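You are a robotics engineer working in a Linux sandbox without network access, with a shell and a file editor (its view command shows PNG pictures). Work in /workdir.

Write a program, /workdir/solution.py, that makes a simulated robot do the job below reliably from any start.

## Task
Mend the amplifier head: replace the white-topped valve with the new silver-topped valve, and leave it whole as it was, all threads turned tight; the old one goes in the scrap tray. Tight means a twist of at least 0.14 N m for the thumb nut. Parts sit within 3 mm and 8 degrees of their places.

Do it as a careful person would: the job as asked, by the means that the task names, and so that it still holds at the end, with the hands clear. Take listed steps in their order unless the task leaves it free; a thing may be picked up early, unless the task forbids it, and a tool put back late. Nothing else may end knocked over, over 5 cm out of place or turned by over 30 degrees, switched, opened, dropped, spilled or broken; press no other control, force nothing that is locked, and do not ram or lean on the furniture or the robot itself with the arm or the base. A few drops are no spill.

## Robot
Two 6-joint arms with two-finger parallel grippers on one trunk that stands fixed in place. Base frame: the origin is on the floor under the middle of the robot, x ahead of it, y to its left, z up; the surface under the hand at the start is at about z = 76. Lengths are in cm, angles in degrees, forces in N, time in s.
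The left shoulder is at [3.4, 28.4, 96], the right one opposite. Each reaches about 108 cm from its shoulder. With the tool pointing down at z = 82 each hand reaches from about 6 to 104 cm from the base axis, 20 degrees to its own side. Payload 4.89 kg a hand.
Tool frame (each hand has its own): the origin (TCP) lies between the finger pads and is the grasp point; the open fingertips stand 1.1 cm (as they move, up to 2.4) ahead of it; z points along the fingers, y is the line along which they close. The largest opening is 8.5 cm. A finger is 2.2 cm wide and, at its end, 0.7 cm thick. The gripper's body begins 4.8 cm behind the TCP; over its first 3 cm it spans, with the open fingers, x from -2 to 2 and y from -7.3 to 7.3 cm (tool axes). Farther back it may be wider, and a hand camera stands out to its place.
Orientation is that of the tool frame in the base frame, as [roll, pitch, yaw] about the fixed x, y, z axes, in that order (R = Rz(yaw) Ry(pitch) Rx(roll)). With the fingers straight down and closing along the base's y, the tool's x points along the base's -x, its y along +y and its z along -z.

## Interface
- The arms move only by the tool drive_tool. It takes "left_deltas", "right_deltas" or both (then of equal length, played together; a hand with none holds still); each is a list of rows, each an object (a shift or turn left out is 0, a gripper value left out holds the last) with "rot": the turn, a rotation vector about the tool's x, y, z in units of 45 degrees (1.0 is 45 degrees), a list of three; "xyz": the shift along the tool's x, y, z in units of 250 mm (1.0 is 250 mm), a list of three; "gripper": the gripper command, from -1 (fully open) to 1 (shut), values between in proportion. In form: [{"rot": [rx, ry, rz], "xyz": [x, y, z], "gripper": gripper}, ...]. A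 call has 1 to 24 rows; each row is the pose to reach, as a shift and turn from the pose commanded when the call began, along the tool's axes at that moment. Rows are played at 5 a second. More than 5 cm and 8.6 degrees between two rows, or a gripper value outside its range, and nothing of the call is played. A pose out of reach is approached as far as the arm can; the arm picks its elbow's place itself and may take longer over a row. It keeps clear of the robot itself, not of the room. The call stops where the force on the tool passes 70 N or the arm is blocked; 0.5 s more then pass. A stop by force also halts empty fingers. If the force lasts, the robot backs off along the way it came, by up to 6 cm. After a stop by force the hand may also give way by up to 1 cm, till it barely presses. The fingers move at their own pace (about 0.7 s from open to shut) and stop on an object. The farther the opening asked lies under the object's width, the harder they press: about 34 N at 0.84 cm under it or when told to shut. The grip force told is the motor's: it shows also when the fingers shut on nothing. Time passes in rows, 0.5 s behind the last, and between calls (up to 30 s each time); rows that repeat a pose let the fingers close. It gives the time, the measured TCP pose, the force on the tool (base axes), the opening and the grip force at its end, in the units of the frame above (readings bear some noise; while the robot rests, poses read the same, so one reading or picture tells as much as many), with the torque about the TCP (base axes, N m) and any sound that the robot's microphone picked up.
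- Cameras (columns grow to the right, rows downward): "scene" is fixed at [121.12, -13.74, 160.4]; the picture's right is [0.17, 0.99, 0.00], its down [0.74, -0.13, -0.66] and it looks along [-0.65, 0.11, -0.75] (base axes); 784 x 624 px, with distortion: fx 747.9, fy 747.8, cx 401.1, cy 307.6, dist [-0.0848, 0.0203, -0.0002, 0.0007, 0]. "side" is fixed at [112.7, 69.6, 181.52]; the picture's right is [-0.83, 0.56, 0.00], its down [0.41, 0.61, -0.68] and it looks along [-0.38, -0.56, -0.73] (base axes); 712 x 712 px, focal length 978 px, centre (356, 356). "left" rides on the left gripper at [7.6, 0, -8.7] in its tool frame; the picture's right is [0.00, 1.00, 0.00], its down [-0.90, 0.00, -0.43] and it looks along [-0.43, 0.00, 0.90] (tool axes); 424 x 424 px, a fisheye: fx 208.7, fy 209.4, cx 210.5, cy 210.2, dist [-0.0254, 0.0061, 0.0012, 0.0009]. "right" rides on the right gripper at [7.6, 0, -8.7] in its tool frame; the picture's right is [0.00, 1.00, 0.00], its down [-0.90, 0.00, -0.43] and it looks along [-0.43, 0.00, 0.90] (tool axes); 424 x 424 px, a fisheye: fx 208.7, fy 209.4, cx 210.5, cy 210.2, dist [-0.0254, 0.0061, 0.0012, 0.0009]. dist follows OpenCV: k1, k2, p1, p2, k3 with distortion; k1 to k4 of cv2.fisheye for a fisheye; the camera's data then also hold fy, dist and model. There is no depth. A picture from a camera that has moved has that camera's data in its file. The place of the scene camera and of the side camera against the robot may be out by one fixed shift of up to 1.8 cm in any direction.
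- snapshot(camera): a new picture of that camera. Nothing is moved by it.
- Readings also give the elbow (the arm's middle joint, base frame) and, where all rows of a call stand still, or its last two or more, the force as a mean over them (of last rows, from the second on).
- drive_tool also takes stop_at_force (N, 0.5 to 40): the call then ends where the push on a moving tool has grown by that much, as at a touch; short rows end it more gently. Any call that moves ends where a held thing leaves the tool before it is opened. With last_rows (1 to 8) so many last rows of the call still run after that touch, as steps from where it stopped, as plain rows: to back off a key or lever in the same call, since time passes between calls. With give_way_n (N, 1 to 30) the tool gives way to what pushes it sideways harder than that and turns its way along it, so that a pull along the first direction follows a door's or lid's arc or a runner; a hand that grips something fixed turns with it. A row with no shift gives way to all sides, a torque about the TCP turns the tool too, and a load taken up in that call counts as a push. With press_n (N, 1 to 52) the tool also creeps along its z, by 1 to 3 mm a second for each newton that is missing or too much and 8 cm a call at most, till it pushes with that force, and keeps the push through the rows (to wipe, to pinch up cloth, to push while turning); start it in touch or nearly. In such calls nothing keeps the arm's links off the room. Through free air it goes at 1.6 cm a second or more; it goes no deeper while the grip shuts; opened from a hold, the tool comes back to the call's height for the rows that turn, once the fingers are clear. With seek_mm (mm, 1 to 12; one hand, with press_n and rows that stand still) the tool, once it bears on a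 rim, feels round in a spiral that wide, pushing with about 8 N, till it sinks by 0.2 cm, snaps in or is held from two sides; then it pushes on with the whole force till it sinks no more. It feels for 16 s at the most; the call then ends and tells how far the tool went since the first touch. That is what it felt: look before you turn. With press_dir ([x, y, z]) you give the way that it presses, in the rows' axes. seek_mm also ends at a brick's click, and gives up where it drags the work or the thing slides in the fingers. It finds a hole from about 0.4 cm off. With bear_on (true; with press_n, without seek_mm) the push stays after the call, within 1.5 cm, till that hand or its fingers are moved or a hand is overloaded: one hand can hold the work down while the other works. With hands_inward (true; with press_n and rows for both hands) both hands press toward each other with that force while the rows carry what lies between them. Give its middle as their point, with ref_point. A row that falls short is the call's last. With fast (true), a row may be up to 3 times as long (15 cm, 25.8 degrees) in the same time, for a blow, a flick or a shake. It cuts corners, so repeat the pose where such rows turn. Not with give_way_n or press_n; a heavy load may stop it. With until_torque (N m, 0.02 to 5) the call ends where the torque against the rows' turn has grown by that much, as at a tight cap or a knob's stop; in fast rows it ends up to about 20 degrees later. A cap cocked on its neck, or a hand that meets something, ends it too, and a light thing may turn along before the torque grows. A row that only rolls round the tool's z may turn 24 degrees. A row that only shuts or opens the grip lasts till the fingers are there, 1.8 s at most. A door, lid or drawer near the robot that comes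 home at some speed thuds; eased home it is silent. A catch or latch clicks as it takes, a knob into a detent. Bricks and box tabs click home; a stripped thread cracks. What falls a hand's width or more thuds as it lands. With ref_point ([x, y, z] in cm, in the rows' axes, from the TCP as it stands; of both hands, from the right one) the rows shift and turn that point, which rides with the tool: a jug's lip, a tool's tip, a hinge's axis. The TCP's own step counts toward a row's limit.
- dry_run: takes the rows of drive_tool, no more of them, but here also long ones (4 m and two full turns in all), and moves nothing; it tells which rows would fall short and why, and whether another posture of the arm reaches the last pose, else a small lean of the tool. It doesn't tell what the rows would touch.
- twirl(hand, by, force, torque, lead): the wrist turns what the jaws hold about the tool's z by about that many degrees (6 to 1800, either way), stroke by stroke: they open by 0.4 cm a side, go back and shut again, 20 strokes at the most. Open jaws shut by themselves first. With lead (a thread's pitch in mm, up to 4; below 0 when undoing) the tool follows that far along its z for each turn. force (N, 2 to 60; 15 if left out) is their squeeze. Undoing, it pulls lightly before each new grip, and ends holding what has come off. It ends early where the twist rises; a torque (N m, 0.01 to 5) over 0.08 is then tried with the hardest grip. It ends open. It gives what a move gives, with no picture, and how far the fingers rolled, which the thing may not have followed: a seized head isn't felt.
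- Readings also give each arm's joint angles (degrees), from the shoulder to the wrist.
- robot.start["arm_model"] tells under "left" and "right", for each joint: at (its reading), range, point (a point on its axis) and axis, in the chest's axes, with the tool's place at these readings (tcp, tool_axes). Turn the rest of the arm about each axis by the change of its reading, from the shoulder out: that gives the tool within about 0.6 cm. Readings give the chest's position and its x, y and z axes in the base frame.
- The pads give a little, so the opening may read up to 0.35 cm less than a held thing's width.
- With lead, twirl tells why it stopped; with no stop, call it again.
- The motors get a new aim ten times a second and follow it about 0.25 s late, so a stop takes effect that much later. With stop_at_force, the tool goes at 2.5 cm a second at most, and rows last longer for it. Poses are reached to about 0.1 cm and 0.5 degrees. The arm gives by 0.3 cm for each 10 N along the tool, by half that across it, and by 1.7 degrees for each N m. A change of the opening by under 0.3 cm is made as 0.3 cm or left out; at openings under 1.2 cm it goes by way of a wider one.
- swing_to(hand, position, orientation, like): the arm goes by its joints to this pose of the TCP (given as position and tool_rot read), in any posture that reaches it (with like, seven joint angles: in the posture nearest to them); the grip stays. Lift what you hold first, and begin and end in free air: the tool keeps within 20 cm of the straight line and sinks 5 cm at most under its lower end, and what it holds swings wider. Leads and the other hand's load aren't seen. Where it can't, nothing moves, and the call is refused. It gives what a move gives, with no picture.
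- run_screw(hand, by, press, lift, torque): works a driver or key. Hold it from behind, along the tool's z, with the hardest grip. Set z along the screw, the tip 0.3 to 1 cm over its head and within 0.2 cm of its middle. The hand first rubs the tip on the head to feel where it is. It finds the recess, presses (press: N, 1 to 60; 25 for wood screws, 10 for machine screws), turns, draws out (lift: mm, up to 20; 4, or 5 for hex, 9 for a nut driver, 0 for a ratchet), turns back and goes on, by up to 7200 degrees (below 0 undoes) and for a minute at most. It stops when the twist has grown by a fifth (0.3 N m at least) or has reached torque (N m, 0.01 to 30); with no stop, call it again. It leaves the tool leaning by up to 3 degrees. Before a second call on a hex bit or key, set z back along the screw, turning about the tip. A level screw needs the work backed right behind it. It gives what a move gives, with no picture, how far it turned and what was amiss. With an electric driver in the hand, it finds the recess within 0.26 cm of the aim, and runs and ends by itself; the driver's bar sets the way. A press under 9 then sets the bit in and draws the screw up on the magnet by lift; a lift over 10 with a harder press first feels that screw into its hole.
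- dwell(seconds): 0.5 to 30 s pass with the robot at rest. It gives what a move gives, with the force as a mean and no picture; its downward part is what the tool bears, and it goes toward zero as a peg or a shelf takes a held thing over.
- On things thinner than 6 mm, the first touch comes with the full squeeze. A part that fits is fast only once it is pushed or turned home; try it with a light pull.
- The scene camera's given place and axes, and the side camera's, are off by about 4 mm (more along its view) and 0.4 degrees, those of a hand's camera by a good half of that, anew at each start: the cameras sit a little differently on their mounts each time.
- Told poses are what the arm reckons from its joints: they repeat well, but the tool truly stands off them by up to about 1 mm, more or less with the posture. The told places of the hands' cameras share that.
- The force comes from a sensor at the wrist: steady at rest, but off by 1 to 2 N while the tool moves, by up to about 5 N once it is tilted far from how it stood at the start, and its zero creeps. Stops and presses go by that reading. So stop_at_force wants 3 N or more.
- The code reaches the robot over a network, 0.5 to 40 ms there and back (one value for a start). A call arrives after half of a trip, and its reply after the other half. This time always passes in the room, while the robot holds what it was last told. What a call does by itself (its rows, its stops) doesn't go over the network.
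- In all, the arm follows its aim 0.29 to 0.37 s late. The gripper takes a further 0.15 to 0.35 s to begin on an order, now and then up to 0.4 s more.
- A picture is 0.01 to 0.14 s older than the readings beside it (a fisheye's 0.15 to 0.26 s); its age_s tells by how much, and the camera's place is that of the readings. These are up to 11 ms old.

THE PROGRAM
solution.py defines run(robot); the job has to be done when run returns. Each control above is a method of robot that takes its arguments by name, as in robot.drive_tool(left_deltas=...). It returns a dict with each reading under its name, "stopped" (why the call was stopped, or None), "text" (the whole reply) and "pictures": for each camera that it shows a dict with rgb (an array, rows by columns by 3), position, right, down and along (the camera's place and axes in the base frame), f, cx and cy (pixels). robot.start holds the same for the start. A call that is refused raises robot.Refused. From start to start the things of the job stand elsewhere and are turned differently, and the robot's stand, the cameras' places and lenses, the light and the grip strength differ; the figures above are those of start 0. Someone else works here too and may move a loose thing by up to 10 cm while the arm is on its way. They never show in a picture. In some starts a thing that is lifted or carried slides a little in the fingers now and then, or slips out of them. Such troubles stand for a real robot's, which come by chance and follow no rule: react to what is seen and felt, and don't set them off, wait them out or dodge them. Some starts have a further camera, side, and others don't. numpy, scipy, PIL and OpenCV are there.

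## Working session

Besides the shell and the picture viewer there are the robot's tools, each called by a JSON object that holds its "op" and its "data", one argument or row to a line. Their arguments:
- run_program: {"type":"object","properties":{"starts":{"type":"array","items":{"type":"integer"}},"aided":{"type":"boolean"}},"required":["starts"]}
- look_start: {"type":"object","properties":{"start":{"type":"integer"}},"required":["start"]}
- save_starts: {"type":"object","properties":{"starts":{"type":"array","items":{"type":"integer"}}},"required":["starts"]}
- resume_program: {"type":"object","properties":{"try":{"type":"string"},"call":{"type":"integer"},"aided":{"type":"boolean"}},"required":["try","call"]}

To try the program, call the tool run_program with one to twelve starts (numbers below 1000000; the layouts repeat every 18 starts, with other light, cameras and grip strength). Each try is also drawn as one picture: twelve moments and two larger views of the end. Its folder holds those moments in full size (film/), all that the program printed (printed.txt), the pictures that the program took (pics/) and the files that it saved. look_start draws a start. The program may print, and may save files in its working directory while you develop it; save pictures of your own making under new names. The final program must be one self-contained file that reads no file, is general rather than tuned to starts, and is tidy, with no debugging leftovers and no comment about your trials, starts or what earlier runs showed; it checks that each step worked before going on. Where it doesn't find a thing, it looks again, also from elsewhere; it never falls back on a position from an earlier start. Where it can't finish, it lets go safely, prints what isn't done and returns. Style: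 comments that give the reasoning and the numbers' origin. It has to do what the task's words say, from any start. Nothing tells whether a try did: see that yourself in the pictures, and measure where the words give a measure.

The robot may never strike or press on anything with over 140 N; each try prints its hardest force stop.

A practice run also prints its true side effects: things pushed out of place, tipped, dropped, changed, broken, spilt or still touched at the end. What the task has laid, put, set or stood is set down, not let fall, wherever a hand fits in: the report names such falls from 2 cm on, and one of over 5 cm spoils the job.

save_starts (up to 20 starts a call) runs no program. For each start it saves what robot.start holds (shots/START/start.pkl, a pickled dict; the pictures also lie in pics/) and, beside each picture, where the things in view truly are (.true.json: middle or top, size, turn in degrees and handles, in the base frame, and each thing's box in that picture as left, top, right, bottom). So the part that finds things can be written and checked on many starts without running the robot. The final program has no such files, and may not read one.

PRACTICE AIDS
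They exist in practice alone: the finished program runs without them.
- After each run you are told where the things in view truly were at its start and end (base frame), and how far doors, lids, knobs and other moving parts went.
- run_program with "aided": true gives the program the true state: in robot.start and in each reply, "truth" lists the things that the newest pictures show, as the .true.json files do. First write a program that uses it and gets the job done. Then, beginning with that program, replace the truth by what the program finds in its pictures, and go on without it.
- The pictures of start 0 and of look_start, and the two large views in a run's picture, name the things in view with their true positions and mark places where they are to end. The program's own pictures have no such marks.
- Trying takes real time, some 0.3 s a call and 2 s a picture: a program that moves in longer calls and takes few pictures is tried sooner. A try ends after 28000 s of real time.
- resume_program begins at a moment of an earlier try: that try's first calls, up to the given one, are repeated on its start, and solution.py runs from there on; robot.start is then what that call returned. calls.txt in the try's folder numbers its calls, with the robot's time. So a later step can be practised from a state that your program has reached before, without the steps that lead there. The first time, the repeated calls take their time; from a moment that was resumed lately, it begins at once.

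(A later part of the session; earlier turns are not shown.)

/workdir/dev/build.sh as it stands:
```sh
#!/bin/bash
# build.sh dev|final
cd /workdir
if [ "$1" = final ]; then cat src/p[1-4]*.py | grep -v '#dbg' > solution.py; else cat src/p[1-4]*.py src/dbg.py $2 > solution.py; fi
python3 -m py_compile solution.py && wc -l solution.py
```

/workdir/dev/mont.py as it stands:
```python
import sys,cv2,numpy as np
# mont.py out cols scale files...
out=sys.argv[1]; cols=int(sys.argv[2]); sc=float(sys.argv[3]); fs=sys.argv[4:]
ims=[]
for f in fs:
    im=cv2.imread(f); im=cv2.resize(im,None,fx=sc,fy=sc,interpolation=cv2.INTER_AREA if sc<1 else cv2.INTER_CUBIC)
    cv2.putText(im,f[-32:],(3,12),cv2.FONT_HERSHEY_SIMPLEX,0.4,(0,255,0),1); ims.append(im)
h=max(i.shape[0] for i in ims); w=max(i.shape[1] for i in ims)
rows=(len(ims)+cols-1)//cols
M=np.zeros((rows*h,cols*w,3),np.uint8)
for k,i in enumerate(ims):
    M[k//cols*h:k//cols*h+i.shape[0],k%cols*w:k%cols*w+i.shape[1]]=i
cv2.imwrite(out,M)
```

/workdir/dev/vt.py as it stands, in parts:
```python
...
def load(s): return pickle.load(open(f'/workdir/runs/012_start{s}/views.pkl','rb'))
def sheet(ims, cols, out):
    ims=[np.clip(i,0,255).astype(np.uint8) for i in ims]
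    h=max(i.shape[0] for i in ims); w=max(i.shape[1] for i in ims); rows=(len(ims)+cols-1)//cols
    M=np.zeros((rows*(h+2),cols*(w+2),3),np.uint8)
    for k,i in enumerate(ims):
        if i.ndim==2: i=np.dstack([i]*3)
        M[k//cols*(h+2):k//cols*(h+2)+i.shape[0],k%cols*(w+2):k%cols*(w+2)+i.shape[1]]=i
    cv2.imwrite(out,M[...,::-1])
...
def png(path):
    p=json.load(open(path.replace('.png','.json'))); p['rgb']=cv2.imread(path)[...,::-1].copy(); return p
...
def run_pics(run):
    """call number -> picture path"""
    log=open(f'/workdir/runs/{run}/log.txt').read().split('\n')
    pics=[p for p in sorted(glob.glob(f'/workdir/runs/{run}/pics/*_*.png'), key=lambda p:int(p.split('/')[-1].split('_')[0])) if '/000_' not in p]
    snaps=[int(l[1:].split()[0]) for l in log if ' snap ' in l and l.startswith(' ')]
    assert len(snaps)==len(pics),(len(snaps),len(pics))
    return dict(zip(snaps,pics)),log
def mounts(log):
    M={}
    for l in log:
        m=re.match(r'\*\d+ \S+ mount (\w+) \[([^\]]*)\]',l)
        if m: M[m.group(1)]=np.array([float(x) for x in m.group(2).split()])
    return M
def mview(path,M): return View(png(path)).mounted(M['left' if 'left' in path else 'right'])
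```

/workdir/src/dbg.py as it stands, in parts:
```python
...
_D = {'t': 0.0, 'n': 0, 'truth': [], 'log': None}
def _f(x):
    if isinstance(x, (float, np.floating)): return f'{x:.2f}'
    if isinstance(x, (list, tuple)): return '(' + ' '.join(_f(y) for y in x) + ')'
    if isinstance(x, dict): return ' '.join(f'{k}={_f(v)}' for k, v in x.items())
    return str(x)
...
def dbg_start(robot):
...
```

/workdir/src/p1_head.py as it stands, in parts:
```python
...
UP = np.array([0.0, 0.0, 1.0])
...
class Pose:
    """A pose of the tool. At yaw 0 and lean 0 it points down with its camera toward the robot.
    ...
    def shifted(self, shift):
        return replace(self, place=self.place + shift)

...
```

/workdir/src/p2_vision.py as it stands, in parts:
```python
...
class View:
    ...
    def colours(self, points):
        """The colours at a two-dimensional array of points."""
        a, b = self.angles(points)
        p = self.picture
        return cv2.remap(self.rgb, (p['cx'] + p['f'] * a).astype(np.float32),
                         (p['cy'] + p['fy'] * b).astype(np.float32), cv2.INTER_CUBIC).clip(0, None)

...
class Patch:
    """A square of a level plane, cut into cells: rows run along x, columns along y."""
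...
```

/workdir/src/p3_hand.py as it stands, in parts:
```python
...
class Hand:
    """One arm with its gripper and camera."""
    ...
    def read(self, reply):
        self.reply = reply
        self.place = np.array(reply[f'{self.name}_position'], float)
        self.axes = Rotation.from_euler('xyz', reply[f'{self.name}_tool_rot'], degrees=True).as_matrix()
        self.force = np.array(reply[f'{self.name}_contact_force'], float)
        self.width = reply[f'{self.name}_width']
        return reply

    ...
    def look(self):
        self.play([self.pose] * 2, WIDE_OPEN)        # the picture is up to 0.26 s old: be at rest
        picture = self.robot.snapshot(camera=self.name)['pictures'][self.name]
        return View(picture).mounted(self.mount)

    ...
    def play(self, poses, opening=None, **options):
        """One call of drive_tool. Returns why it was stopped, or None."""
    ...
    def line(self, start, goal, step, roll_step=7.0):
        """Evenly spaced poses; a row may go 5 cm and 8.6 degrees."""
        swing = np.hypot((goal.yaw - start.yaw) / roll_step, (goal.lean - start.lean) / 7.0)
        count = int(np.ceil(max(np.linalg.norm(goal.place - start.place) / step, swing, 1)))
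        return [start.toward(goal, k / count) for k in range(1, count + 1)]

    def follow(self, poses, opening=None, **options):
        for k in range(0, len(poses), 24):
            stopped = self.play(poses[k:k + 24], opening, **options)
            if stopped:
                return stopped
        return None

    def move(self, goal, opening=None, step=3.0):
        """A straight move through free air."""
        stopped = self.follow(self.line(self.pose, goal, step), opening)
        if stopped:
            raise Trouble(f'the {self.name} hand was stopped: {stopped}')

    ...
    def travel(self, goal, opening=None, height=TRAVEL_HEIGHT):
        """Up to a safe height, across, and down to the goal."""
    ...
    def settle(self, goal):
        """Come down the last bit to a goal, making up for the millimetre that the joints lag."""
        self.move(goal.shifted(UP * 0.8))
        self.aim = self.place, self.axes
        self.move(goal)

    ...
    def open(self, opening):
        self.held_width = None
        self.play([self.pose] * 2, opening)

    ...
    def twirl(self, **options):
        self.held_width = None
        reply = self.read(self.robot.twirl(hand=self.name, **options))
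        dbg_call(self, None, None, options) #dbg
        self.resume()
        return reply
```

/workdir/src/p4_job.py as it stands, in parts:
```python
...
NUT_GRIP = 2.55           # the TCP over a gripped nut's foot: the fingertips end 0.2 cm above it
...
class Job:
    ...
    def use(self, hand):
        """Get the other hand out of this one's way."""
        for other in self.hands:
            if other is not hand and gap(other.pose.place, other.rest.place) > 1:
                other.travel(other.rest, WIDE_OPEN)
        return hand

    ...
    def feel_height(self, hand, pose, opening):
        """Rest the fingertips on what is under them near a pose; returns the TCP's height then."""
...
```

```bash
cd /workdir; for s in 6 7 8 10 12; do echo == $s; n=$(grep -n 'LOST' runs/015_start$s/log.txt | head -1 | cut -d: -f1); sed -n "$((n-9)),$((n+2))p" runs/015_start$s/log.txt | grep -v ' snap ' | sed -E 's/o=None//; s/; the commanded.*//' | cut -c1-300; done
```

```text
== 6
 359 [663] l 1x [51.56 12.06 83.55] 0 0 err [ 0.04  0.04 -0.2 ] o=3.6 w=3.63 gf=0.1 f=[-0.3  0.5  0.1] m=0.03   
 360 [664] l 2x [51.56 12.06 83.55] 0 0 err [ 0.04  0.04 -0.2 ] o=3.6 w=3.63 gf=0.0 f=[-0.4  0.3  0.3] m=0.03   
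 361 [668] l 13x [51.56 12.06 78.55] 0 0 err [0.03 0.03 0.01]  w=3.63 gf=0.1 f=[ 0.4 -0.6 -0.1] m=0.03 stop_at_force=6.00  
 362 [669] l 2x [51.56 12.06 78.55] 0 0 err [0.03 0.03 0.03] o=0.0 w=2.05 gf=33.7 f=[ 0.1 -0.5  0.2] m=0.03   
+363 [669]    held grasp thumb nu [-0.41  0.01  1.98] w=2.05 yaw 157 tilt 0 hand 0 0
+364 [669]    held before carry thumb nu [-0.41  0.01  1.98] w=2.05 yaw 157 tilt 0 hand 0 0
!365 [671] l 6x [51.56 12.06 94.75] 0 0 err [-0.06  0.07 -2.65]  w=0.0 gf=25.7 f=[ 0.5  0.5 -0.2] m=0.01  stopped in row 6 (left hand)=the held thing left the tool
*365 [671] LOST left [51.5  12.13 92.1 ] 0.00
*367 [673]   all ((valve ca [63.5  0.  85. ] -90.00 0) (silver-t [63.5  2.2 84.2] -90.00 0) (silver-t [63.5 -2.2 84.2] 131.00 0) (thumb nu [51.8 12.1 76.5] 157.00 0) (thumb nu [ 52.  -11.   76.5] -171.00 0) (white-to [ 54.9 -25.9  78. ] -155.00 92))
== 7
 295 [566] r 1x [50.1  -0.03 88.5 ] 90 0 err [ 0.05  0.06 -0.08] o=7.5 w=7.52 gf=0.1 f=[-0.1 -0.4  0.4] m=0.01   
 296 [567] r 2x [50.1  -0.03 88.5 ] 90 0 err [ 0.04  0.06 -0.08] o=7.5 w=7.52 gf=0.1 f=[-0.3  0.1  0.3] m=0.0   
 297 [571] r 13x [50.1  -0.03 83.5 ] 90 0 err [-0.06  0.01 -0.01]  w=7.52 gf=0.0 f=[-0.1  0.   0.7] m=0.01 stop_at_force=6.00  
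 298 [573] r 2x [50.1  -0.03 83.5 ] 90 0 err [-0.06 -0.   -0.01] o=0.0 w=5.57 gf=37.8 f=[-0.4 -0.2  0.1] m=-0.01   
+299 [573]    held grasp valve ca [0.09 0.05 3.49] w=5.57 yaw -90 tilt 0 hand 90 0
+300 [573]    held before carry valve ca [0.09 0.05 3.49] w=5.57 yaw -90 tilt 0 hand 90 0
!301 [575] r 6x [50.1  -0.03 98.7 ] 90 0 err [-0.06  0.01  0.  ]  w=3.84 gf=1.8 f=[ 0.  -0.4  0.1] m=0.0  stopped in row 6 (right hand)=the held thing left the tool
*301 [575] LOST right [50.04 -0.02 98.7 ] 3.84
*303 [577]   all ((valve ca [45.7 17.6  2.8] -33.00 90) (silver-t [63.5  2.2 84.2] -90.00 0) (silver-t [63.5 -2.2 84.2] 104.00 0) (thumb nu [52.  11.  76.5] -113.00 0) (thumb nu [ 51.9 -12.   76.5] 112.00 0) (white-to [ 70.7 -29.9  78. ] 39.00 92))
== 8
 333 [626] l 1x [65.92  5.88 83.55] 0 0 err [ 0.07  0.05 -0.3 ] o=3.6 w=3.6 gf=0.0 f=[ 0.4 -0.1  0.4] m=0.02   
 334 [627] l 2x [65.92  5.88 83.55] 0 0 err [ 0.07  0.05 -0.29] o=3.6 w=3.6 gf=0.0 f=[0.2 0.1 0.3] m=0.02   
 335 [630] l 13x [65.92  5.88 78.55] 0 0 err [ 0.02 -0.05  0.01]  w=3.6 gf=0.1 f=[-0.1 -0.3  0.2] m=0.03 stop_at_force=6.00  
 336 [631] l 2x [65.92  5.88 78.55] 0 0 err [ 0.02 -0.05  0.01] o=0.0 w=2.16 gf=37.0 f=[-0.2 -0.6  0.1] m=0.03   
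+337 [631]    held grasp thumb nu [-0.06  0.07  1.96] w=2.16 yaw -123 tilt 0 hand 0 0
+338 [631]    held before carry thumb nu [-0.06  0.07  1.96] w=2.16 yaw -123 tilt 0 hand 0 0
!339 [633] l 6x [65.92  5.88 94.75] 0 0 err [-0.06 -0.04 -0.01]  w=0.0 gf=29.8 f=[ 0.3 -0.1 -0.5] m=0.0  heard=thud stopped in row 6 (left hand)=the held thing left the tool
*339 [633] LOST left [65.86  5.84 94.74] 0.00
*341 [636]   all ((valve ca [78.5 -5.  85. ] -90.00 0) (silver-t [78.5 -2.8 84.2] -90.00 0) (silver-t [78.5 -7.2 84.2] -154.00 0) (thumb nu [71.6 15.2 77. ] 62.00 90) (thumb nu [ 67.1 -17.   76.5] 112.00 0) (white-to [ 77.4 -32.5  78. ] -155.00 92))
== 10
 235 [479] l 13x [78.52  4.85 88.5 ] -90 0 err [0.04 0.02 0.02]  w=7.53 gf=0.0 f=[-0.1 -0.3  1. ] m=0.01 stop_at_force=6.00  
 236 [481] l 2x [78.52  4.85 88.5 ] -90 0 err [0.01 0.02 0.06] o=0.0 w=5.55 gf=41.6 f=[-0.4 -0.6  1.1] m=-0.01   
+237 [481]    held grasp valve ca [ 0.14 -0.02  3.56] w=5.55 yaw -90 tilt 0 hand -90 0
 238 [482] l 5x [78.52  4.85 90.5 ] -90 0 err [ 0.02 -0.03  0.02]  w=5.55 gf=40.9 f=[-0.3  0.  -1.7] m=-0.02   
+239 [482]    held before carry valve ca [0.09 0.05 3.52] w=5.55 yaw -90 tilt 0 hand -90 0
 240 [484] l 3x [78.52  4.85 99.  ] -90 0 err [ 0.02 -0.03 -0.05]  w=5.6 gf=42.0 f=[ 0.3 -0.3 -1.7] m=0.0   
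!241 [487] l 10x [65.  5. 86.] -90 0 err [ 0.21 -0.02  1.02]  w=2.55 gf=10.8 f=[-1.2 -0.2 12.2] m=-0.2  stopped in row 10 (left hand)=the held thing left the tool
*241 [487] LOST left [65.21  4.98 87.02] 2.55
*243 [490]   all ((valve ca [66.2  5.7 80.7] -90.00 20) (silver-t [78.5  7.2 84.2] -90.00 0) (silver-t [85.8 25.1 80. ] 161.00 0) (thumb nu [67.  16.  76.5] -126.00 0) (thumb nu [67.1 -7.  76.5] -170.00 0) (white-to [78.5  2.8 84.2] -90.00 0))
== 12
 321 [658] l 1x [56.99 22.01 83.55] -0 0 err [ 0.11  0.06 -0.17] o=3.6 w=3.65 gf=0.1 f=[ 0.9 -0.1  1.5] m=-0.01   
 322 [659] l 2x [56.99 22.01 83.55] -0 0 err [ 0.1   0.06 -0.16] o=3.6 w=3.65 gf=0.0 f=[ 0.8 -0.2  1.6] m=-0.01   
 323 [662] l 13x [56.99 22.01 78.55] -0 0 err [-0.02  0.    0.  ]  w=3.65 gf=0.0 f=[ 1.3 -0.1  0.7] m=0.0 stop_at_force=6.00  
 324 [664] l 2x [56.99 22.01 78.55] -0 0 err [-0.02  0.    0.01] o=0.0 w=2.16 gf=40.6 f=[ 1.4 -0.1  0.8] m=0.0   
+325 [664]    held grasp thumb nu [-0.03  0.09  1.96] w=2.16 yaw -126 tilt 0 hand -0 0
+326 [664]    held before carry thumb nu [-0.03  0.09  1.96] w=2.16 yaw -126 tilt 0 hand -0 0
!327 [666] l 6x [56.99 22.01 94.75] -0 0 err [0.   0.01 0.02]  w=0.0 gf=32.7 f=[ 1.4 -0.3  0.1] m=-0.05  heard=thud stopped in row 6 (left hand)=the held thing left the tool
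*327 [666] LOST left [56.99 22.02 94.77] 0.00
*329 [669]   all ((valve ca [68.5  9.9 85. ] -90.00 0) (silver-t [68.5 12.2 84.2] -90.00 0) (silver-t [68.5  7.8 84.2] 105.00 0) (thumb nu [57.  22.  76.5] -96.00 0) (thumb nu [57.  -1.  76.5] -158.00 0) (white-to [ 62.4 -16.9  78. ] 38.00 92))
```

```bash
cd /workdir; python3 - <<'E'
import re,numpy as np
for s in (2,3,5,6,7,8,9,10,12,13,14):
    ref=None; out=[]
    for l in open(f'runs/015_start{s}/log.txt'):
        m=re.match(r'\+(\d+) \S+\s+held (grasp|before carry|after carry) (.*?) \[([^\]]*)\] w=(\S+) yaw (\S+) tilt (\S+) hand (\S+) (\S+)',l)
        if not m: continue
        p=np.array([float(x) for x in m.group(4).split()])
        if m.group(2)=='grasp': ref=p; t0=int(m.group(7)); l0=float(m.group(9))
        elif np.linalg.norm(p-ref)>0.2: out.append(f'{m.group(1)} {m.group(3)} {m.group(2)[:3]} {np.round(p-ref,2)} tilt {t0}->{m.group(7)} lean {l0:.0f}->{m.group(9)}')
    print(s,out)
E
```

```text
2 []
3 ['243 white-to aft [-0.2   0.   -0.08] tilt 0->60 lean 0->60']
5 []
6 []
7 ['213 valve ca aft [0.03 0.06 0.62] tilt 0->1 lean 0->0', '281 silver-t aft [ 0.05 -0.05  0.19] tilt 1->1 lean 0->0']
8 []
9 []
10 []
12 ['273 silver-t aft [0.04 0.08 0.18] tilt 0->0 lean 0->0']
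13 []
14 []
```

```bash
cd /workdir; cat > dev/x1.py <<'E'

def run(robot):
    dbg_start(robot)
    arm = pickle.load(open('/workdir/shots/0/start.pkl','rb'))['arm_model'] if 'arm_model' not in robot.start else None
    if arm: robot.start['arm_model']=arm
    robot.start.setdefault('chest position',[0,0,96]); robot.start.setdefault('truth',[])
    hands=[Hand(robot,n) for n in ('left','right')]
    h=min(hands,key=lambda h:h.width); w=h.width
    def show(tag):
        robot.snapshot(camera=h.name)
        t=min(_D['truth'],key=lambda t:np.linalg.norm(np.array(t['centre'])-h.place-[0,0,-3]))
        print(tag,f"t={_D['t']:.1f}",h.place,h.width,h.reply[h.name+'_grasp_force'],h.force,t['name'][:8],np.array(t['centre']),t['yaw'],t['tilt'],h.reply['stopped'],h.reply.get('heard'))
    show('start')
    if LIGHT: h.play([h.pose]*2, w-LIGHT); show('light')
    goal=h.pose.shifted(UP*15)
    stopped=h.follow(h.line(h.pose,goal,STEP))
    show('lift'); robot.dwell(seconds=2); show('after')
E
(echo "LIGHT=0; STEP=0.5"; cat dev/x1.py) > /tmp/x.py; dev/build.sh dev /tmp/x.py
```

```text
1308 solution.py
```

{"op": "resume_program", "data": {
  "try": "015_start7",
  "call": 298,
  "aided": true
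}}

```text
start 7: the program crashed; ended at 573 s after 1 calls; force stops 0; side effects: va cage is still touched; picture: runs/016_start7/film.png
truly, at the start (base frame, cm): valve cage middle [63.5, 0.0, 85.0], turned -90.0 degrees; silver-topped valve middle [63.5, 2.2, 84.2], turned -90.0 degrees; silver-topped valve middle [53.4, 23.0, 77.5], turned 172.0 degrees; thumb nut middle [63.5, 5.4, 89.5], turned -90.0 degrees; thumb nut middle [63.5, -5.4, 89.5], turned -90.0 degrees; white-topped valve middle [63.5, -2.2, 84.2], turned -90.0 degrees; scrap top [69.6, -28.9, 76.4], turned -87.0 degrees; valve holder middle [59.8, 26.5, 77.0], turned -95.0 degrees; amp head middle [62.8, 0.0, 83.1], turned -90.0 degrees
truly, at the end (base frame, cm): valve cage middle [50.0, -0.1, 80.0], turned -90.0 degrees; silver-topped valve middle [63.5, 2.2, 84.2], turned -90.0 degrees; silver-topped valve middle [63.5, -2.2, 84.2], turned 104.0 degrees; thumb nut middle [52.0, 10.9, 76.5], turned -113.0 degrees; thumb nut middle [51.9, -12.0, 76.5], turned 112.0 degrees; white-topped valve middle [70.7, -29.9, 78.0], turned 39.0 degrees; scrap top [69.6, -28.9, 76.4], turned -87.0 degrees; amp head middle [62.8, 0.0, 83.1], turned -90.0 degrees; valve holder middle [59.8, 26.5, 77.0], turned -95.0 degrees; sanding block middle [82.0, -3.0, 77.3], turned -20.0 degrees; scrap tray middle [69.6, -28.9, 77.4], turned -87.0 degrees; cross screwdriver middle [80.0, -26.0, 77.5], turned -82.0 degrees; flat screwdriver middle [85.5, -26.0, 77.5], turned -86.0 degrees; rosewood blank middle [92.0, 10.0, 76.3], turned -87.0 degrees
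Traceback (most recent call last):
  File "solution.py", line 1304, in run
    show('start')
    ~~~~^^^^^^^^^
  File "solution.py", line 1302, in show
    t=min(_D['truth'],key=lambda t:np.linalg.norm(np.array(t['centre'])-h.place-[0,0,-3]))
  File "solution.py", line 1302, in <lambda>
    t=min(_D['truth'],key=lambda t:np.linalg.norm(np.array(t['centre'])-h.place-[0,0,-3]))
                                                           ~^^^^^^^^^^
KeyError: 'centre'
```

```bash
cd /workdir; sed -i "s/t=min(_D\['truth'\],key/t=min([t for t in _D['truth'] if 'centre' in t],key/" dev/x1.py; (echo "LIGHT=0; STEP=0.65"; cat dev/x1.py) > /tmp/x.py; dev/build.sh dev /tmp/x.py
```

```text
1308 solution.py
```

{"op": "resume_program", "data": {
  "try": "015_start7",
  "call": 298,
  "aided": true
}}

```text
start 7: the program ran to its end; ended at 581 s after 5 calls; force stops 0; side effects: va cage is still touched; picture: runs/017_start7/film.png
truly, at the start (base frame, cm): valve cage middle [63.5, 0.0, 85.0], turned -90.0 degrees; silver-topped valve middle [63.5, 2.2, 84.2], turned -90.0 degrees; silver-topped valve middle [53.4, 23.0, 77.5], turned 172.0 degrees; thumb nut middle [63.5, 5.4, 89.5], turned -90.0 degrees; thumb nut middle [63.5, -5.4, 89.5], turned -90.0 degrees; white-topped valve middle [63.5, -2.2, 84.2], turned -90.0 degrees; scrap top [69.6, -28.9, 76.4], turned -87.0 degrees; valve holder middle [59.8, 26.5, 77.0], turned -95.0 degrees; amp head middle [62.8, 0.0, 83.1], turned -90.0 degrees
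truly, at the end (base frame, cm): valve cage middle [50.0, 0.0, 95.0], turned -90.0 degrees; silver-topped valve middle [63.5, 2.2, 84.2], turned -90.0 degrees; silver-topped valve middle [63.5, -2.2, 84.2], turned 104.0 degrees; thumb nut middle [52.0, 10.9, 76.5], turned -113.0 degrees; thumb nut middle [51.9, -12.0, 76.5], turned 112.0 degrees; white-topped valve middle [70.7, -29.9, 78.0], turned 39.0 degrees; scrap top [69.6, -28.9, 76.4], turned -87.0 degrees; amp head middle [62.8, 0.0, 83.1], turned -90.0 degrees; valve holder middle [59.8, 26.5, 77.0], turned -95.0 degrees; sanding block middle [82.0, -3.0, 77.3], turned -20.0 degrees; scrap tray middle [69.6, -28.9, 77.4], turned -87.0 degrees; cross screwdriver middle [80.0, -26.0, 77.5], turned -82.0 degrees
start t=0.0 [50.04 -0.03 83.49] 5.57 38.1 [-0.4 -0.2  0.1] valve ca [50.  -0.1 80. ] -90.0 0 None None
lift t=578.4 [50.08  0.02 98.47] 5.57 37.8 [-0.4 -0.3 -2.1] valve ca [50.  0. 95.] -90.0 1 None None
after t=581.0 [50.08  0.02 98.47] 5.57 37.8 [-0.4 -0.3 -2.1] valve ca [50.  0. 95.] -90.0 0 None None
```

```bash
cd /workdir; (echo "LIGHT=0; STEP=2.55"; cat dev/x1.py) > /tmp/x.py; dev/build.sh dev /tmp/x.py
```

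```text
1308 solution.py
```

{"op": "resume_program", "data": {
  "try": "015_start7",
  "call": 298,
  "aided": true
}}

```text
start 7: the program ran to its end; ended at 577 s after 5 calls; force stops 0; side effects: va cage is still touched; picture: runs/018_start7/film.png
truly, at the start (base frame, cm): valve cage middle [63.5, 0.0, 85.0], turned -90.0 degrees; silver-topped valve middle [63.5, 2.2, 84.2], turned -90.0 degrees; silver-topped valve middle [53.4, 23.0, 77.5], turned 172.0 degrees; thumb nut middle [63.5, 5.4, 89.5], turned -90.0 degrees; thumb nut middle [63.5, -5.4, 89.5], turned -90.0 degrees; white-topped valve middle [63.5, -2.2, 84.2], turned -90.0 degrees; scrap top [69.6, -28.9, 76.4], turned -87.0 degrees; valve holder middle [59.8, 26.5, 77.0], turned -95.0 degrees; amp head middle [62.8, 0.0, 83.1], turned -90.0 degrees
truly, at the end (base frame, cm): valve cage middle [50.0, 0.0, 95.0], turned -90.0 degrees; silver-topped valve middle [63.5, 2.2, 84.2], turned -90.0 degrees; silver-topped valve middle [63.5, -2.2, 84.2], turned 104.0 degrees; thumb nut middle [52.0, 10.9, 76.5], turned -113.0 degrees; thumb nut middle [51.9, -12.0, 76.5], turned 112.0 degrees; white-topped valve middle [70.7, -29.9, 78.0], turned 39.0 degrees; scrap top [69.6, -28.9, 76.4], turned -87.0 degrees; amp head middle [62.8, 0.0, 83.1], turned -90.0 degrees; valve holder middle [59.8, 26.5, 77.0], turned -95.0 degrees; sanding block middle [82.0, -3.0, 77.3], turned -20.0 degrees; scrap tray middle [69.6, -28.9, 77.4], turned -87.0 degrees; cross screwdriver middle [80.0, -26.0, 77.5], turned -82.0 degrees
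start t=0.0 [50.04 -0.03 83.49] 5.57 38.1 [-0.4 -0.2  0.1] valve ca [50.  -0.1 80. ] -90.0 0 None None
lift t=574.8 [50.08 -0.01 98.49] 5.57 37.8 [-0.4 -0.5 -1.8] valve ca [50.  -0.1 95. ] -90.0 1 None None
after t=577.3 [50.08 -0.01 98.49] 5.57 37.8 [-0.4 -0.5 -1.8] valve ca [50.  0. 95.] -90.0 0 None None
```

```bash
cd /workdir; sed -n '296,303p' runs/015_start7/calls.txt; (echo "LIGHT=0; STEP=2.55"; sed 's/UP\*15)/UP*15.2)/; s/    show(.start.)/    show("start"); show("start")/' dev/x1.py) > /tmp/x.py; dev/build.sh dev /tmp/x.py; python3 dev/mont.py /tmp/a.png 3 0.6 $(ls runs/015_start7/pics/*scene.png | tail -1) $(ls runs/015_start8/pics/*scene.png | tail -1) $(ls runs/015_start10/pics/*scene.png | tail -1)
```

```text
296 567.4 s drive_tool
297 570.6 s drive_tool
298 572.9 s drive_tool
299 572.9 s snapshot
300 573.0 s snapshot
301 574.7 s drive_tool
302 577.2 s dwell
303 577.2 s snapshot
1308 solution.py
```

{"op": "resume_program", "data": {
  "try": "015_start7",
  "call": 298,
  "aided": true
}}

```text
start 7: the program ran to its end; ended at 578 s after 6 calls; force stops 0; side effects: va cage on the floor; picture: runs/019_start7/film.png
truly, at the start (base frame, cm): valve cage middle [63.5, 0.0, 85.0], turned -90.0 degrees; silver-topped valve middle [63.5, 2.2, 84.2], turned -90.0 degrees; silver-topped valve middle [53.4, 23.0, 77.5], turned 172.0 degrees; thumb nut middle [63.5, 5.4, 89.5], turned -90.0 degrees; thumb nut middle [63.5, -5.4, 89.5], turned -90.0 degrees; white-topped valve middle [63.5, -2.2, 84.2], turned -90.0 degrees; scrap top [69.6, -28.9, 76.4], turned -87.0 degrees; valve holder middle [59.8, 26.5, 77.0], turned -95.0 degrees; amp head middle [62.8, 0.0, 83.1], turned -90.0 degrees
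truly, at the end (base frame, cm): valve cage middle [34.0, 7.9, 4.0], turned -9.0 degrees; silver-topped valve middle [63.5, 2.2, 84.2], turned -90.0 degrees; silver-topped valve middle [63.5, -2.2, 84.2], turned 104.0 degrees; thumb nut middle [52.4, 11.9, 76.5], turned -113.0 degrees; thumb nut middle [51.9, -12.0, 76.5], turned 112.0 degrees; white-topped valve middle [70.7, -29.9, 78.0], turned 39.0 degrees; scrap top [69.6, -28.9, 76.4], turned -87.0 degrees; amp head middle [62.8, 0.0, 83.1], turned -90.0 degrees; valve holder middle [59.8, 26.5, 77.0], turned -95.0 degrees; sanding block middle [82.0, -3.0, 77.3], turned -20.0 degrees; scrap tray middle [69.6, -28.9, 77.4], turned -87.0 degrees; cross screwdriver middle [80.0, -26.0, 77.5], turned -82.0 degrees
start t=0.0 [50.04 -0.03 83.49] 5.57 38.1 [-0.4 -0.2  0.1] valve ca [50.  -0.1 80. ] -90.0 0 None None
start t=0.0 [50.04 -0.03 83.49] 5.57 38.1 [-0.4 -0.2  0.1] valve ca [50.  -0.1 80. ] -90.0 0 None None
lift t=575.1 [50.06  0.03 98.7 ] 4.51 0.0 [-0.5 -0.5 -0.1] valve ca [44.1  5.1 80.7] -114.0 26 stopped in row 6 (right hand): the held thing left the tool; the commanded pose is now the measured one thud
after t=577.6 [50.06  0.03 98.7 ] 4.51 0.0 [-0.5 -0.5 -0.1] silver-t [63.5  2.2 84.2] -90.0 0 stopped in row 6 (right hand): the held thing left the tool; the commanded pose is now the measured one thud
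```

View /tmp/a.png

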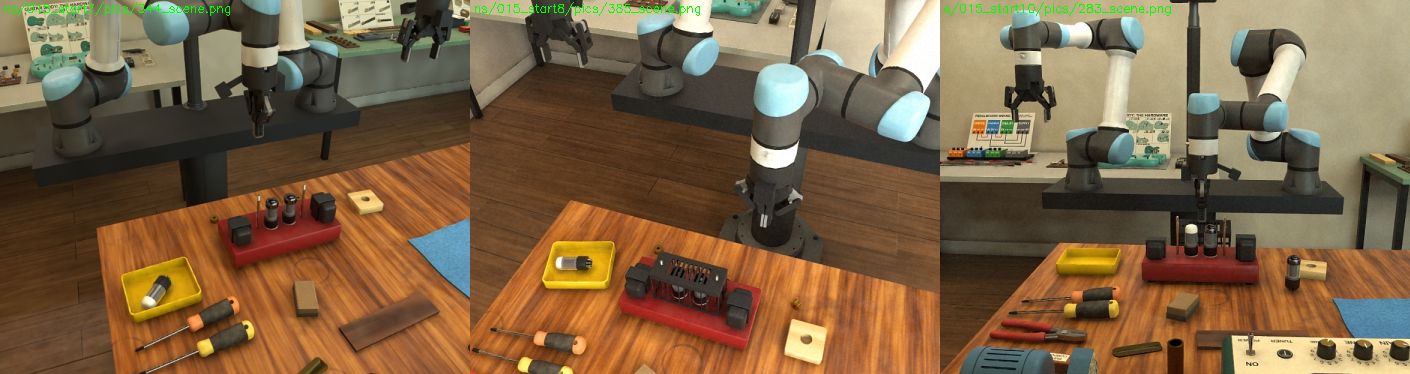

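```bash
cd /workdir; cat > dev/x1.py <<'E'

def run(robot):
    dbg_start(robot)
    if 'arm_model' not in robot.start: robot.start['arm_model']=pickle.load(open('/workdir/shots/0/start.pkl','rb'))['arm_model']
    robot.start.setdefault('chest position',[0,0,96]); robot.start.setdefault('truth',[])
    hands=[Hand(robot,n) for n in ('left','right')]
    h=min(hands,key=lambda h:h.width); w=h.width
    def show(tag):
        robot.snapshot(camera='scene')
        t=[(np.array(t['centre']),t['yaw'],t['tilt']) for t in _D['truth'] if t['name'].startswith(NAME)]
        print(tag,f"t={_D['t']:.1f}",h.place,h.width,h.reply[h.name+'_grasp_force'],h.force,t,(h.reply['stopped'] or '')[:50],h.reply.get('heard'))
    if LIGHT: h.play([h.pose]*2, w-LIGHT); show('light')
    for shift in WAY:
        stopped=h.follow(h.line(h.pose,h.pose.shifted(np.array(shift,float)),STEP))
        show('move')
        if stopped: break
    h.read(robot.dwell(seconds=2)); show('after')
E
(echo "NAME='valve c'; LIGHT=0; STEP=0.6; WAY=[(0,0,14),(0,0,.5),(0,0,.5),(0,0,.5),(0,0,.5),(0,0,2)]"; cat dev/x1.py) > /tmp/x.py; dev/build.sh dev /tmp/x.py
```

```text
1308 solution.py
```

{"op": "resume_program", "data": {
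  "try": "015_start7",
  "call": 298,
  "aided": true
}}

```text
start 7: the program ran to its end; ended at 586 s after 14 calls; force stops 0; side effects: va cage is still touched; picture: runs/020_start7/film.png
truly, at the start (base frame, cm): valve cage middle [63.5, 0.0, 85.0], turned -90.0 degrees; silver-topped valve middle [63.5, 2.2, 84.2], turned -90.0 degrees; silver-topped valve middle [53.4, 23.0, 77.5], turned 172.0 degrees; thumb nut middle [63.5, 5.4, 89.5], turned -90.0 degrees; thumb nut middle [63.5, -5.4, 89.5], turned -90.0 degrees; white-topped valve middle [63.5, -2.2, 84.2], turned -90.0 degrees; scrap top [69.6, -28.9, 76.4], turned -87.0 degrees; valve holder middle [59.8, 26.5, 77.0], turned -95.0 degrees; amp head middle [62.8, 0.0, 83.1], turned -90.0 degrees
truly, at the end (base frame, cm): valve cage middle [50.1, -0.1, 98.0], turned -90.0 degrees; silver-topped valve middle [63.5, 2.2, 84.2], turned -90.0 degrees; silver-topped valve middle [63.5, -2.2, 84.2], turned 104.0 degrees; thumb nut middle [52.0, 10.9, 76.5], turned -113.0 degrees; thumb nut middle [51.9, -12.0, 76.5], turned 112.0 degrees; white-topped valve middle [70.7, -29.9, 78.0], turned 39.0 degrees; scrap top [69.6, -28.9, 76.4], turned -87.0 degrees; amp head middle [62.8, 0.0, 83.1], turned -90.0 degrees; valve holder middle [59.8, 26.5, 77.0], turned -95.0 degrees; sanding block middle [82.0, -3.0, 77.3], turned -20.0 degrees; scrap tray middle [69.6, -28.9, 77.4], turned -87.0 degrees
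move t=578.4 [50.06 -0.01 97.49] 5.57 37.8 [-0.3 -0.4 -2. ] [(array([50. , -0.1, 94. ]), -90.0, 0)]  None
move t=579.3 [50.06  0.02 97.96] 5.57 37.1 [-0.4 -0.1 -2. ] [(array([50. , -0.1, 94.5]), -90.0, 0)]  None
move t=580.1 [50.05  0.03 98.49] 5.57 37.7 [-0.6 -0.2 -1.8] [(array([50. , -0.1, 95. ]), -90.0, 0)]  None
move t=581.0 [50.02  0.03 98.95] 5.57 37.9 [-0.5 -0.2 -2.2] [(array([50. , -0.1, 95.5]), -90.0, 0)]  None
move t=581.9 [50.12  0.   99.49] 5.57 37.7 [-0.3 -0.3 -2.3] [(array([50.1, -0.1, 96. ]), -90.0, 0)]  None
move t=583.4 [ 50.14  -0.   101.44] 5.57 37.9 [-0.5  0.1 -2. ] [(array([50.1, -0.1, 98. ]), -90.0, 0)]  None
after t=586.0 [ 50.14  -0.   101.48] 5.57 37.7 [-0.3  0.2 -2. ] [(array([50.1, -0.1, 98. ]), -90.0, 0)]  None
```

```bash
cd /workdir; tail -12 runs/015_start5/log.txt | cut -c1-150; cat > dev/pre.py <<'E'

def boot(robot):
    dbg_start(robot)
    if 'arm_model' not in robot.start: robot.start['arm_model']=pickle.load(open('/workdir/shots/0/start.pkl','rb'))['arm_model']
    robot.start.setdefault('chest position',[0,0,96]); robot.start.setdefault('truth',[])
    return Job(robot)
def show(robot, tag, names=('thumb',), cam='scene'):
    robot.snapshot(camera=cam)
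    print(tag,[(t['name'][:7],np.array(t['centre']),t['yaw'],t['tilt']) for t in _D['truth'] if t['name'].startswith(names)])
E
cat > /tmp/x.py <<'E'
def run(robot):
    job=boot(robot); h=job.left; stud=np.array([73.5,5.4,89.0])
    # transformer and deck heights
    out=[]
    for dx,dy in ((0,10.5),(0,12.3),(0,13.5),(0,8.8),(2.8,10.5),(3.8,10.5),(-3.3,10.5)):
        out.append((dx,dy,job.feel_height(h,Pose(np.array([73.5+dx,dy,86+2.35])),0.0)-2.35)); h.move(h.pose.shifted(UP*3))
    print(_f(out))
    for yaw,dx in ((0,3),(-90,0)):
        h.travel(Pose(np.array([73.5+dx,10.5,95.0]),yaw),8.5); h.look()
    h.travel(Pose(np.array([62.0,0,88.0]),0,30),8.5); h.look()
    h.travel(Pose(stud+UP*5),3.6); h.settle(Pose(stud+UP*NUT_GRIP)); h.play([h.pose]*2,0.0)
    m=[]
    for k in range(9):
        h.play([replace(h.pose,yaw=h.pose.yaw+1.5)]*3); m.append(h.reply['left_moment'][2])
    print('undo',m); show(robot,'undone')
    h.open(3.4)
    for tq in (0.22,0.3,0.4,0.55,0.8):
        r=h.twirl(by=200,lead=1,force=15,torque=tq); print(tq,r.get('fingers rolled'),r['stopped'],r.get('heard')); show(robot,'')
E
cat dev/pre.py /tmp/x.py > /tmp/y.py; dev/build.sh dev /tmp/y.py
```

```text
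 412 [932] r 2x [73.45 -5.43 91.53] 40 -0 err [0. 0. 0.] o=3.6 w=3.61 gf=0.0 f=[0.8 0.9 0. ] m=0.01   
 413 [933] r 1x [73.45 -5.43 94.03] 40 -0 err [ 0.   -0.02  0.04] o=None w=3.61 gf=0.0 f=[ 0.8  0.8 -0.5] m=0.01   
 414 [934] r 1x [73.45 -5.43 95.2 ] 40 -0 err [ 0.   -0.02 -0.01] o=None w=3.61 gf=0.1 f=[1.6 0.5 0.1] m=-0.02   
 415 [936] r 7x [73.38 -5.44 93.95] -0 0 err [-0.01 -0.02  0.08] o=1.3 w=1.28 gf=0.0 f=[ 0.8  0.4 -0.4] m=0.02   
 416 [937] r 2x [73.38 -5.44 93.95] -0 0 err [-0.01 -0.02  0.09] o=1.3 w=1.28 gf=0.1 f=[ 0.6  0.5 -0.5] m=0.02   
 417 [940] r 17x [73.38 -5.44 91.45] -0 0 err [ 0.01 -0.03  1.1 ] o=None w=1.28 gf=0.0 f=[1.5 0.8 0.4] m=0.02 stop_at_force=4.00 stopped in row 13 (ri
 418 [942] r 4x [73.39 -5.47 92.55] 0 -0 err [-0.01  0.   -0.01] o=None w=1.28 gf=0.0 f=[0.8 0.7 5.3] m=0.02 press_n=4  
*418 [942] nut felt 92.54 92.55
 419 [943] r 1x [73.38 -5.47 94.54] 0 -0 err [-0.04  0.01 -0.25] o=None w=1.28 gf=0.2 f=[ 0.9  0.7 -0.5] m=-0.01   
 420 [944] r 1x [73.38 -5.47 95.2 ] 0 -0 err [-0.04  0.01 -0.27] o=None w=1.28 gf=0.1 f=[ 2.1  1.  -0.8] m=0.0   
 421 [947] r 14x [ 48. -45. 110.] 0 0 err [-0.01  0.   -0.16] o=8.5 w=8.51 gf=0.0 f=[ 1.7  1.  -0.3] m=0.01   
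*421 [947] END real 1153.55
1317 solution.py
```

{"op": "resume_program", "data": {
  "try": "015_start5",
  "call": 421,
  "aided": true
}}

```text
start 5: the program ran to its end; ended at 1126 s after 72 calls; force stops 0; side effects: none; picture: runs/021_start5/film.png
truly, at the start (base frame, cm): valve cage middle [73.5, 0.0, 85.0], turned -90.0 degrees; silver-topped valve middle [73.5, 2.2, 84.2], turned -90.0 degrees; silver-topped valve middle [74.0, 32.5, 77.5], turned -36.0 degrees; thumb nut middle [73.5, 5.4, 89.5], turned -90.0 degrees; thumb nut middle [73.5, -5.4, 89.5], turned -90.0 degrees; white-topped valve middle [73.5, -2.2, 84.2], turned -90.0 degrees; scrap top [66.3, -24.6, 76.4], turned -115.0 degrees; valve holder middle [74.0, 23.5, 77.0], turned -90.0 degrees; scrap tray middle [66.3, -24.6, 77.4], turned -115.0 degrees; amp head middle [72.8, 0.0, 83.1], turned -90.0 degrees
truly, at the end (base frame, cm): valve cage middle [73.5, 0.0, 85.0], turned -90.0 degrees; silver-topped valve middle [73.5, 2.2, 84.2], turned -90.0 degrees; silver-topped valve middle [73.5, -2.2, 84.2], turned -136.0 degrees; thumb nut middle [73.5, 5.4, 89.5], turned -131.0 degrees; thumb nut middle [73.5, -5.4, 89.5], turned 172.0 degrees; white-topped valve middle [66.0, -23.6, 78.0], turned 47.0 degrees; scrap top [66.3, -24.6, 76.4], turned -115.0 degrees; amp head middle [72.8, 0.0, 83.1], turned -90.0 degrees; valve holder middle [74.0, 23.5, 77.0], turned -90.0 degrees; sanding block middle [92.0, -3.0, 77.3], turned -20.0 degrees; rosewood blank middle [102.0, 10.0, 76.3], turned -87.0 degrees; scrap tray middle [66.3, -24.6, 77.4], turned -115.0 degrees; cross screwdriver middle [90.0, -26.0, 77.5], turned -82.0 degrees; brass control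 plate middle [106.0, -10.0, 76.1], turned -70.0 degrees; flat screwdriver middle [95.5, -26.0, 77.5], turned -86.0 degrees; buffing cloth middle [95.3, 37.8, 76.3], its own corners [[84.6, 47.5, 76.3], [85.4, 27.8, 76.3], [105.3, 28.5, 76.3], [104.5, 48.2, 76.3]], 100% lying open
((0 10.50 86.22) (0 12.30 86.21) (0 13.50 85.20) (0 8.80 86.22) (2.80 10.50 86.21) (3.80 10.50 85.70) (-3.30 10.50 -inf))
undo [-0.1, -0.06, -0.05, -0.05, -0.08, -0.01, -0.03, 0.04, 0.02]
undone [('thumb n', array([73.5,  5.4, 89.5]), -91.0, 0), ('thumb n', array([73.5, -5.4, 89.5]), 172.0, 0)]
0.22 0.0 the twist at the wrist rose to the torque asked for None
 [('thumb n', array([73.5,  5.4, 89.5]), -92.0, 0), ('thumb n', array([73.5, -5.4, 89.5]), 172.0, 0)]
0.3 34.0 the twist at the wrist rose to the torque asked for None
 [('thumb n', array([73.5,  5.4, 89.5]), -95.0, 0), ('thumb n', array([73.5, -5.4, 89.5]), 172.0, 0)]
0.4 200.0 None None
 [('thumb n', array([73.5,  5.4, 89.5]), -96.0, 0), ('thumb n', array([73.5, -5.4, 89.5]), 172.0, 0)]
0.55 200.0 None None
 [('thumb n', array([73.5,  5.4, 89.5]), -97.0, 0), ('thumb n', array([73.5, -5.4, 89.5]), 172.0, 0)]
0.8 200.0 None None
 [('thumb n', array([73.5,  5.4, 89.5]), -131.0, 0), ('thumb n', array([73.5, -5.4, 89.5]), 172.0, 0)]
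```

```bash
cd /workdir; cat > /tmp/x.py <<'E'
def run(robot):
    job=boot(robot); h=job.left; stud=np.array([73.48,5.36,89.0])
    job.use(h)
    def yaw():
        robot.snapshot(camera='left')
        return [t['yaw'] for t in _D['truth'] if t['name'].startswith('thumb') and t['centre'][1]>0][0]
    h.travel(Pose(stud+UP*5),3.6); h.settle(Pose(stud+UP*NUT_GRIP)); h.play([h.pose]*2,0.0)
    def sweep(step,n,tag):
        m=[]
        for k in range(n):
            h.play([replace(h.pose,yaw=h.pose.yaw+step)]); m.append((round(h.pose.yaw),h.reply['left_moment'][2],round(yaw())))
        print(tag,' '.join(f'{a}:{b:.2f}/{c}' for a,b,c in m))
    sweep(5,12,'undo'); sweep(-5,26,'do')
    h.open(3.4); h.play([h.pose]*2,0.0)
    sweep(5,12,'undo')
    for tq in (0.16,0.22,0.3):
        r=h.twirl(by=200,lead=1,force=15,torque=tq); print(tq,r.get('fingers rolled'),r['stopped'],r.get('heard'),yaw())
    h.play([h.pose]*2,0.0)
    sweep(5,8,'undo')
    h.open(3.6); h.move(h.pose.shifted(UP*3))
E
cat dev/pre.py /tmp/x.py > /tmp/y.py; dev/build.sh dev /tmp/y.py; ls runs/021_start5/pics | grep left | grep png
```

```text
1319 solution.py
511_left.png
514_left.png
517_left.png
```

{"op": "run_program", "data": {
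  "starts": [0],
  "aided": true
}}

```text
start 0: the program ran to its end; ended at 101 s after 132 calls; force stops 0; side effects: none; picture: runs/022_start0/film.png
truly, at the start (base frame, cm): valve cage middle [73.5, 0.0, 85.0], turned -90.0 degrees; silver-topped valve middle [73.5, 2.2, 84.2], turned -90.0 degrees; silver-topped valve middle [75.7, 27.7, 77.5], turned -65.0 degrees; thumb nut middle [73.5, 5.4, 89.5], turned -90.0 degrees; thumb nut middle [73.5, -5.4, 89.5], turned -90.0 degrees; white-topped valve middle [73.5, -2.2, 84.2], turned -90.0 degrees; scrap top [73.6, -27.0, 76.4], turned -98.0 degrees; scrap tray middle [73.6, -27.0, 77.4], turned -98.0 degrees; valve holder middle [74.7, 22.4, 77.0], turned -80.0 degrees; amp head middle [72.8, 0.0, 83.1], turned -90.0 degrees; cross screwdriver middle [90.0, -26.0, 77.5], turned -82.0 degrees
truly, at the end (base frame, cm): valve cage middle [73.5, 0.0, 85.0], turned -90.0 degrees; silver-topped valve middle [73.5, 2.2, 84.2], turned -90.0 degrees; silver-topped valve middle [75.7, 27.7, 77.5], turned -65.0 degrees; thumb nut middle [73.5, 5.4, 89.5], turned -77.0 degrees; thumb nut middle [73.5, -5.4, 89.5], turned -90.0 degrees; white-topped valve middle [73.5, -2.2, 84.2], turned -90.0 degrees; scrap top [73.6, -27.0, 76.4], turned -98.0 degrees; amp head middle [72.8, 0.0, 83.1], turned -90.0 degrees; valve holder middle [74.7, 22.4, 77.0], turned -80.0 degrees; sanding block middle [92.0, -3.0, 77.3], turned -20.0 degrees; rosewood blank middle [102.0, 10.0, 76.3], turned -87.0 degrees; scrap tray middle [73.6, -27.0, 77.4], turned -98.0 degrees; cross screwdriver middle [90.0, -26.0, 77.5], turned -82.0 degrees; brass control plate middle [106.0, -10.0, 76.1], turned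 -70.0 degrees; flat screwdriver middle [95.5, -26.0, 77.5], turned -86.0 degrees; buffing cloth middle [95.3, 37.8, 76.3], its own corners [[84.6, 47.4, 76.3], [85.4, 27.7, 76.3], [105.3, 28.5, 76.3], [104.5, 48.2, 76.3]], 100% lying open
undo 5:-0.05/-85 10:-0.01/-80 15:-0.01/-75 20:0.00/-70 25:0.00/-65 30:0.00/-60 35:0.02/-55 40:-0.01/-50 45:0.01/-45 50:0.00/-40 55:-0.01/-35 60:-0.01/-30
do 55:0.03/-35 50:0.05/-40 45:0.03/-45 40:0.06/-50 35:0.03/-55 30:0.02/-60 25:0.04/-65 20:0.04/-70 15:0.05/-75 10:0.06/-80 5:0.07/-85 0:0.10/-89 -5:0.10/-95 -10:0.16/-99 -15:0.22/-102 -20:0.12/-103 -25:0.08/-103 -30:0.01/-103 -35:0.17/-103 -40:0.27/-106 -45:0.35/-110 -50:0.42/-114 -55:0.39/-115 -60:0.38/-115 -65:0.26/-115 -70:0.22/-115
undo -65:-0.13/-115 -60:-0.07/-115 -55:0.01/-115 -50:0.01/-115 -45:-0.34/-115 -40:-0.33/-111 -35:-0.21/-106 -30:-0.14/-100 -25:-0.08/-95 -20:-0.05/-90 -15:-0.05/-85 -10:-0.03/-80
0.16 9.0 the twist at the wrist rose to the torque asked for None -100.0
0.22 0.0 the twist at the wrist rose to the torque asked for None -108.0
0.3 1.0 the twist at the wrist rose to the torque asked for None -114.0
undo -42:-0.36/-112 -37:-0.25/-107 -32:-0.17/-102 -27:-0.12/-97 -22:-0.07/-92 -17:-0.07/-87 -12:-0.04/-82 -7:-0.01/-77
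```

```bash
cd /workdir; cat > /tmp/z.py <<'E'
exec(open('/workdir/dev/vt.py').read())
P,log=run_pics('015_start5'); M=mounts(log); ims=[]
for n in (511,514):
    v=mview(f'runs/021_start5/pics/{n}_left.png',M)
    pa=Patch([73.5,9,86.1],7,0.035); im=v.colours(pa.points)*1.6
    for k in range(-6,7):
        i=int(pa.n+k/0.035); im[i,::6]=(0,255,0) if k else (255,255,0); im[::6,i]=(0,255,0) if k else (255,255,0)
    ims.append(im)
ims.append(cv2.resize(png('runs/021_start5/pics/517_left.png')['rgb'][40:300,80:340],(401,401),interpolation=cv2.INTER_CUBIC)*1.3)
ims.append(cv2.resize(png(sorted(glob.glob('runs/015_start10/pics/*_left.png'))[-1])['rgb'],(401,401),interpolation=cv2.INTER_CUBIC)*1.3)
P,log=run_pics('015_start7')
ims.append(cv2.resize(png(P[293] if 293 in P else P[max(k for k in P if k<298)])['rgb'],(401,401))*1.3)
ims.append(cv2.resize(png(sorted(glob.glob('runs/020_start7/pics/*_scene.png'))[-1])['rgb'][200:480,260:540],(401,401),interpolation=cv2.INTER_CUBIC)*1.3)
sheet(ims,3,'/tmp/a.png')
E
python3 /tmp/z.py
```

```text
(no output)
```

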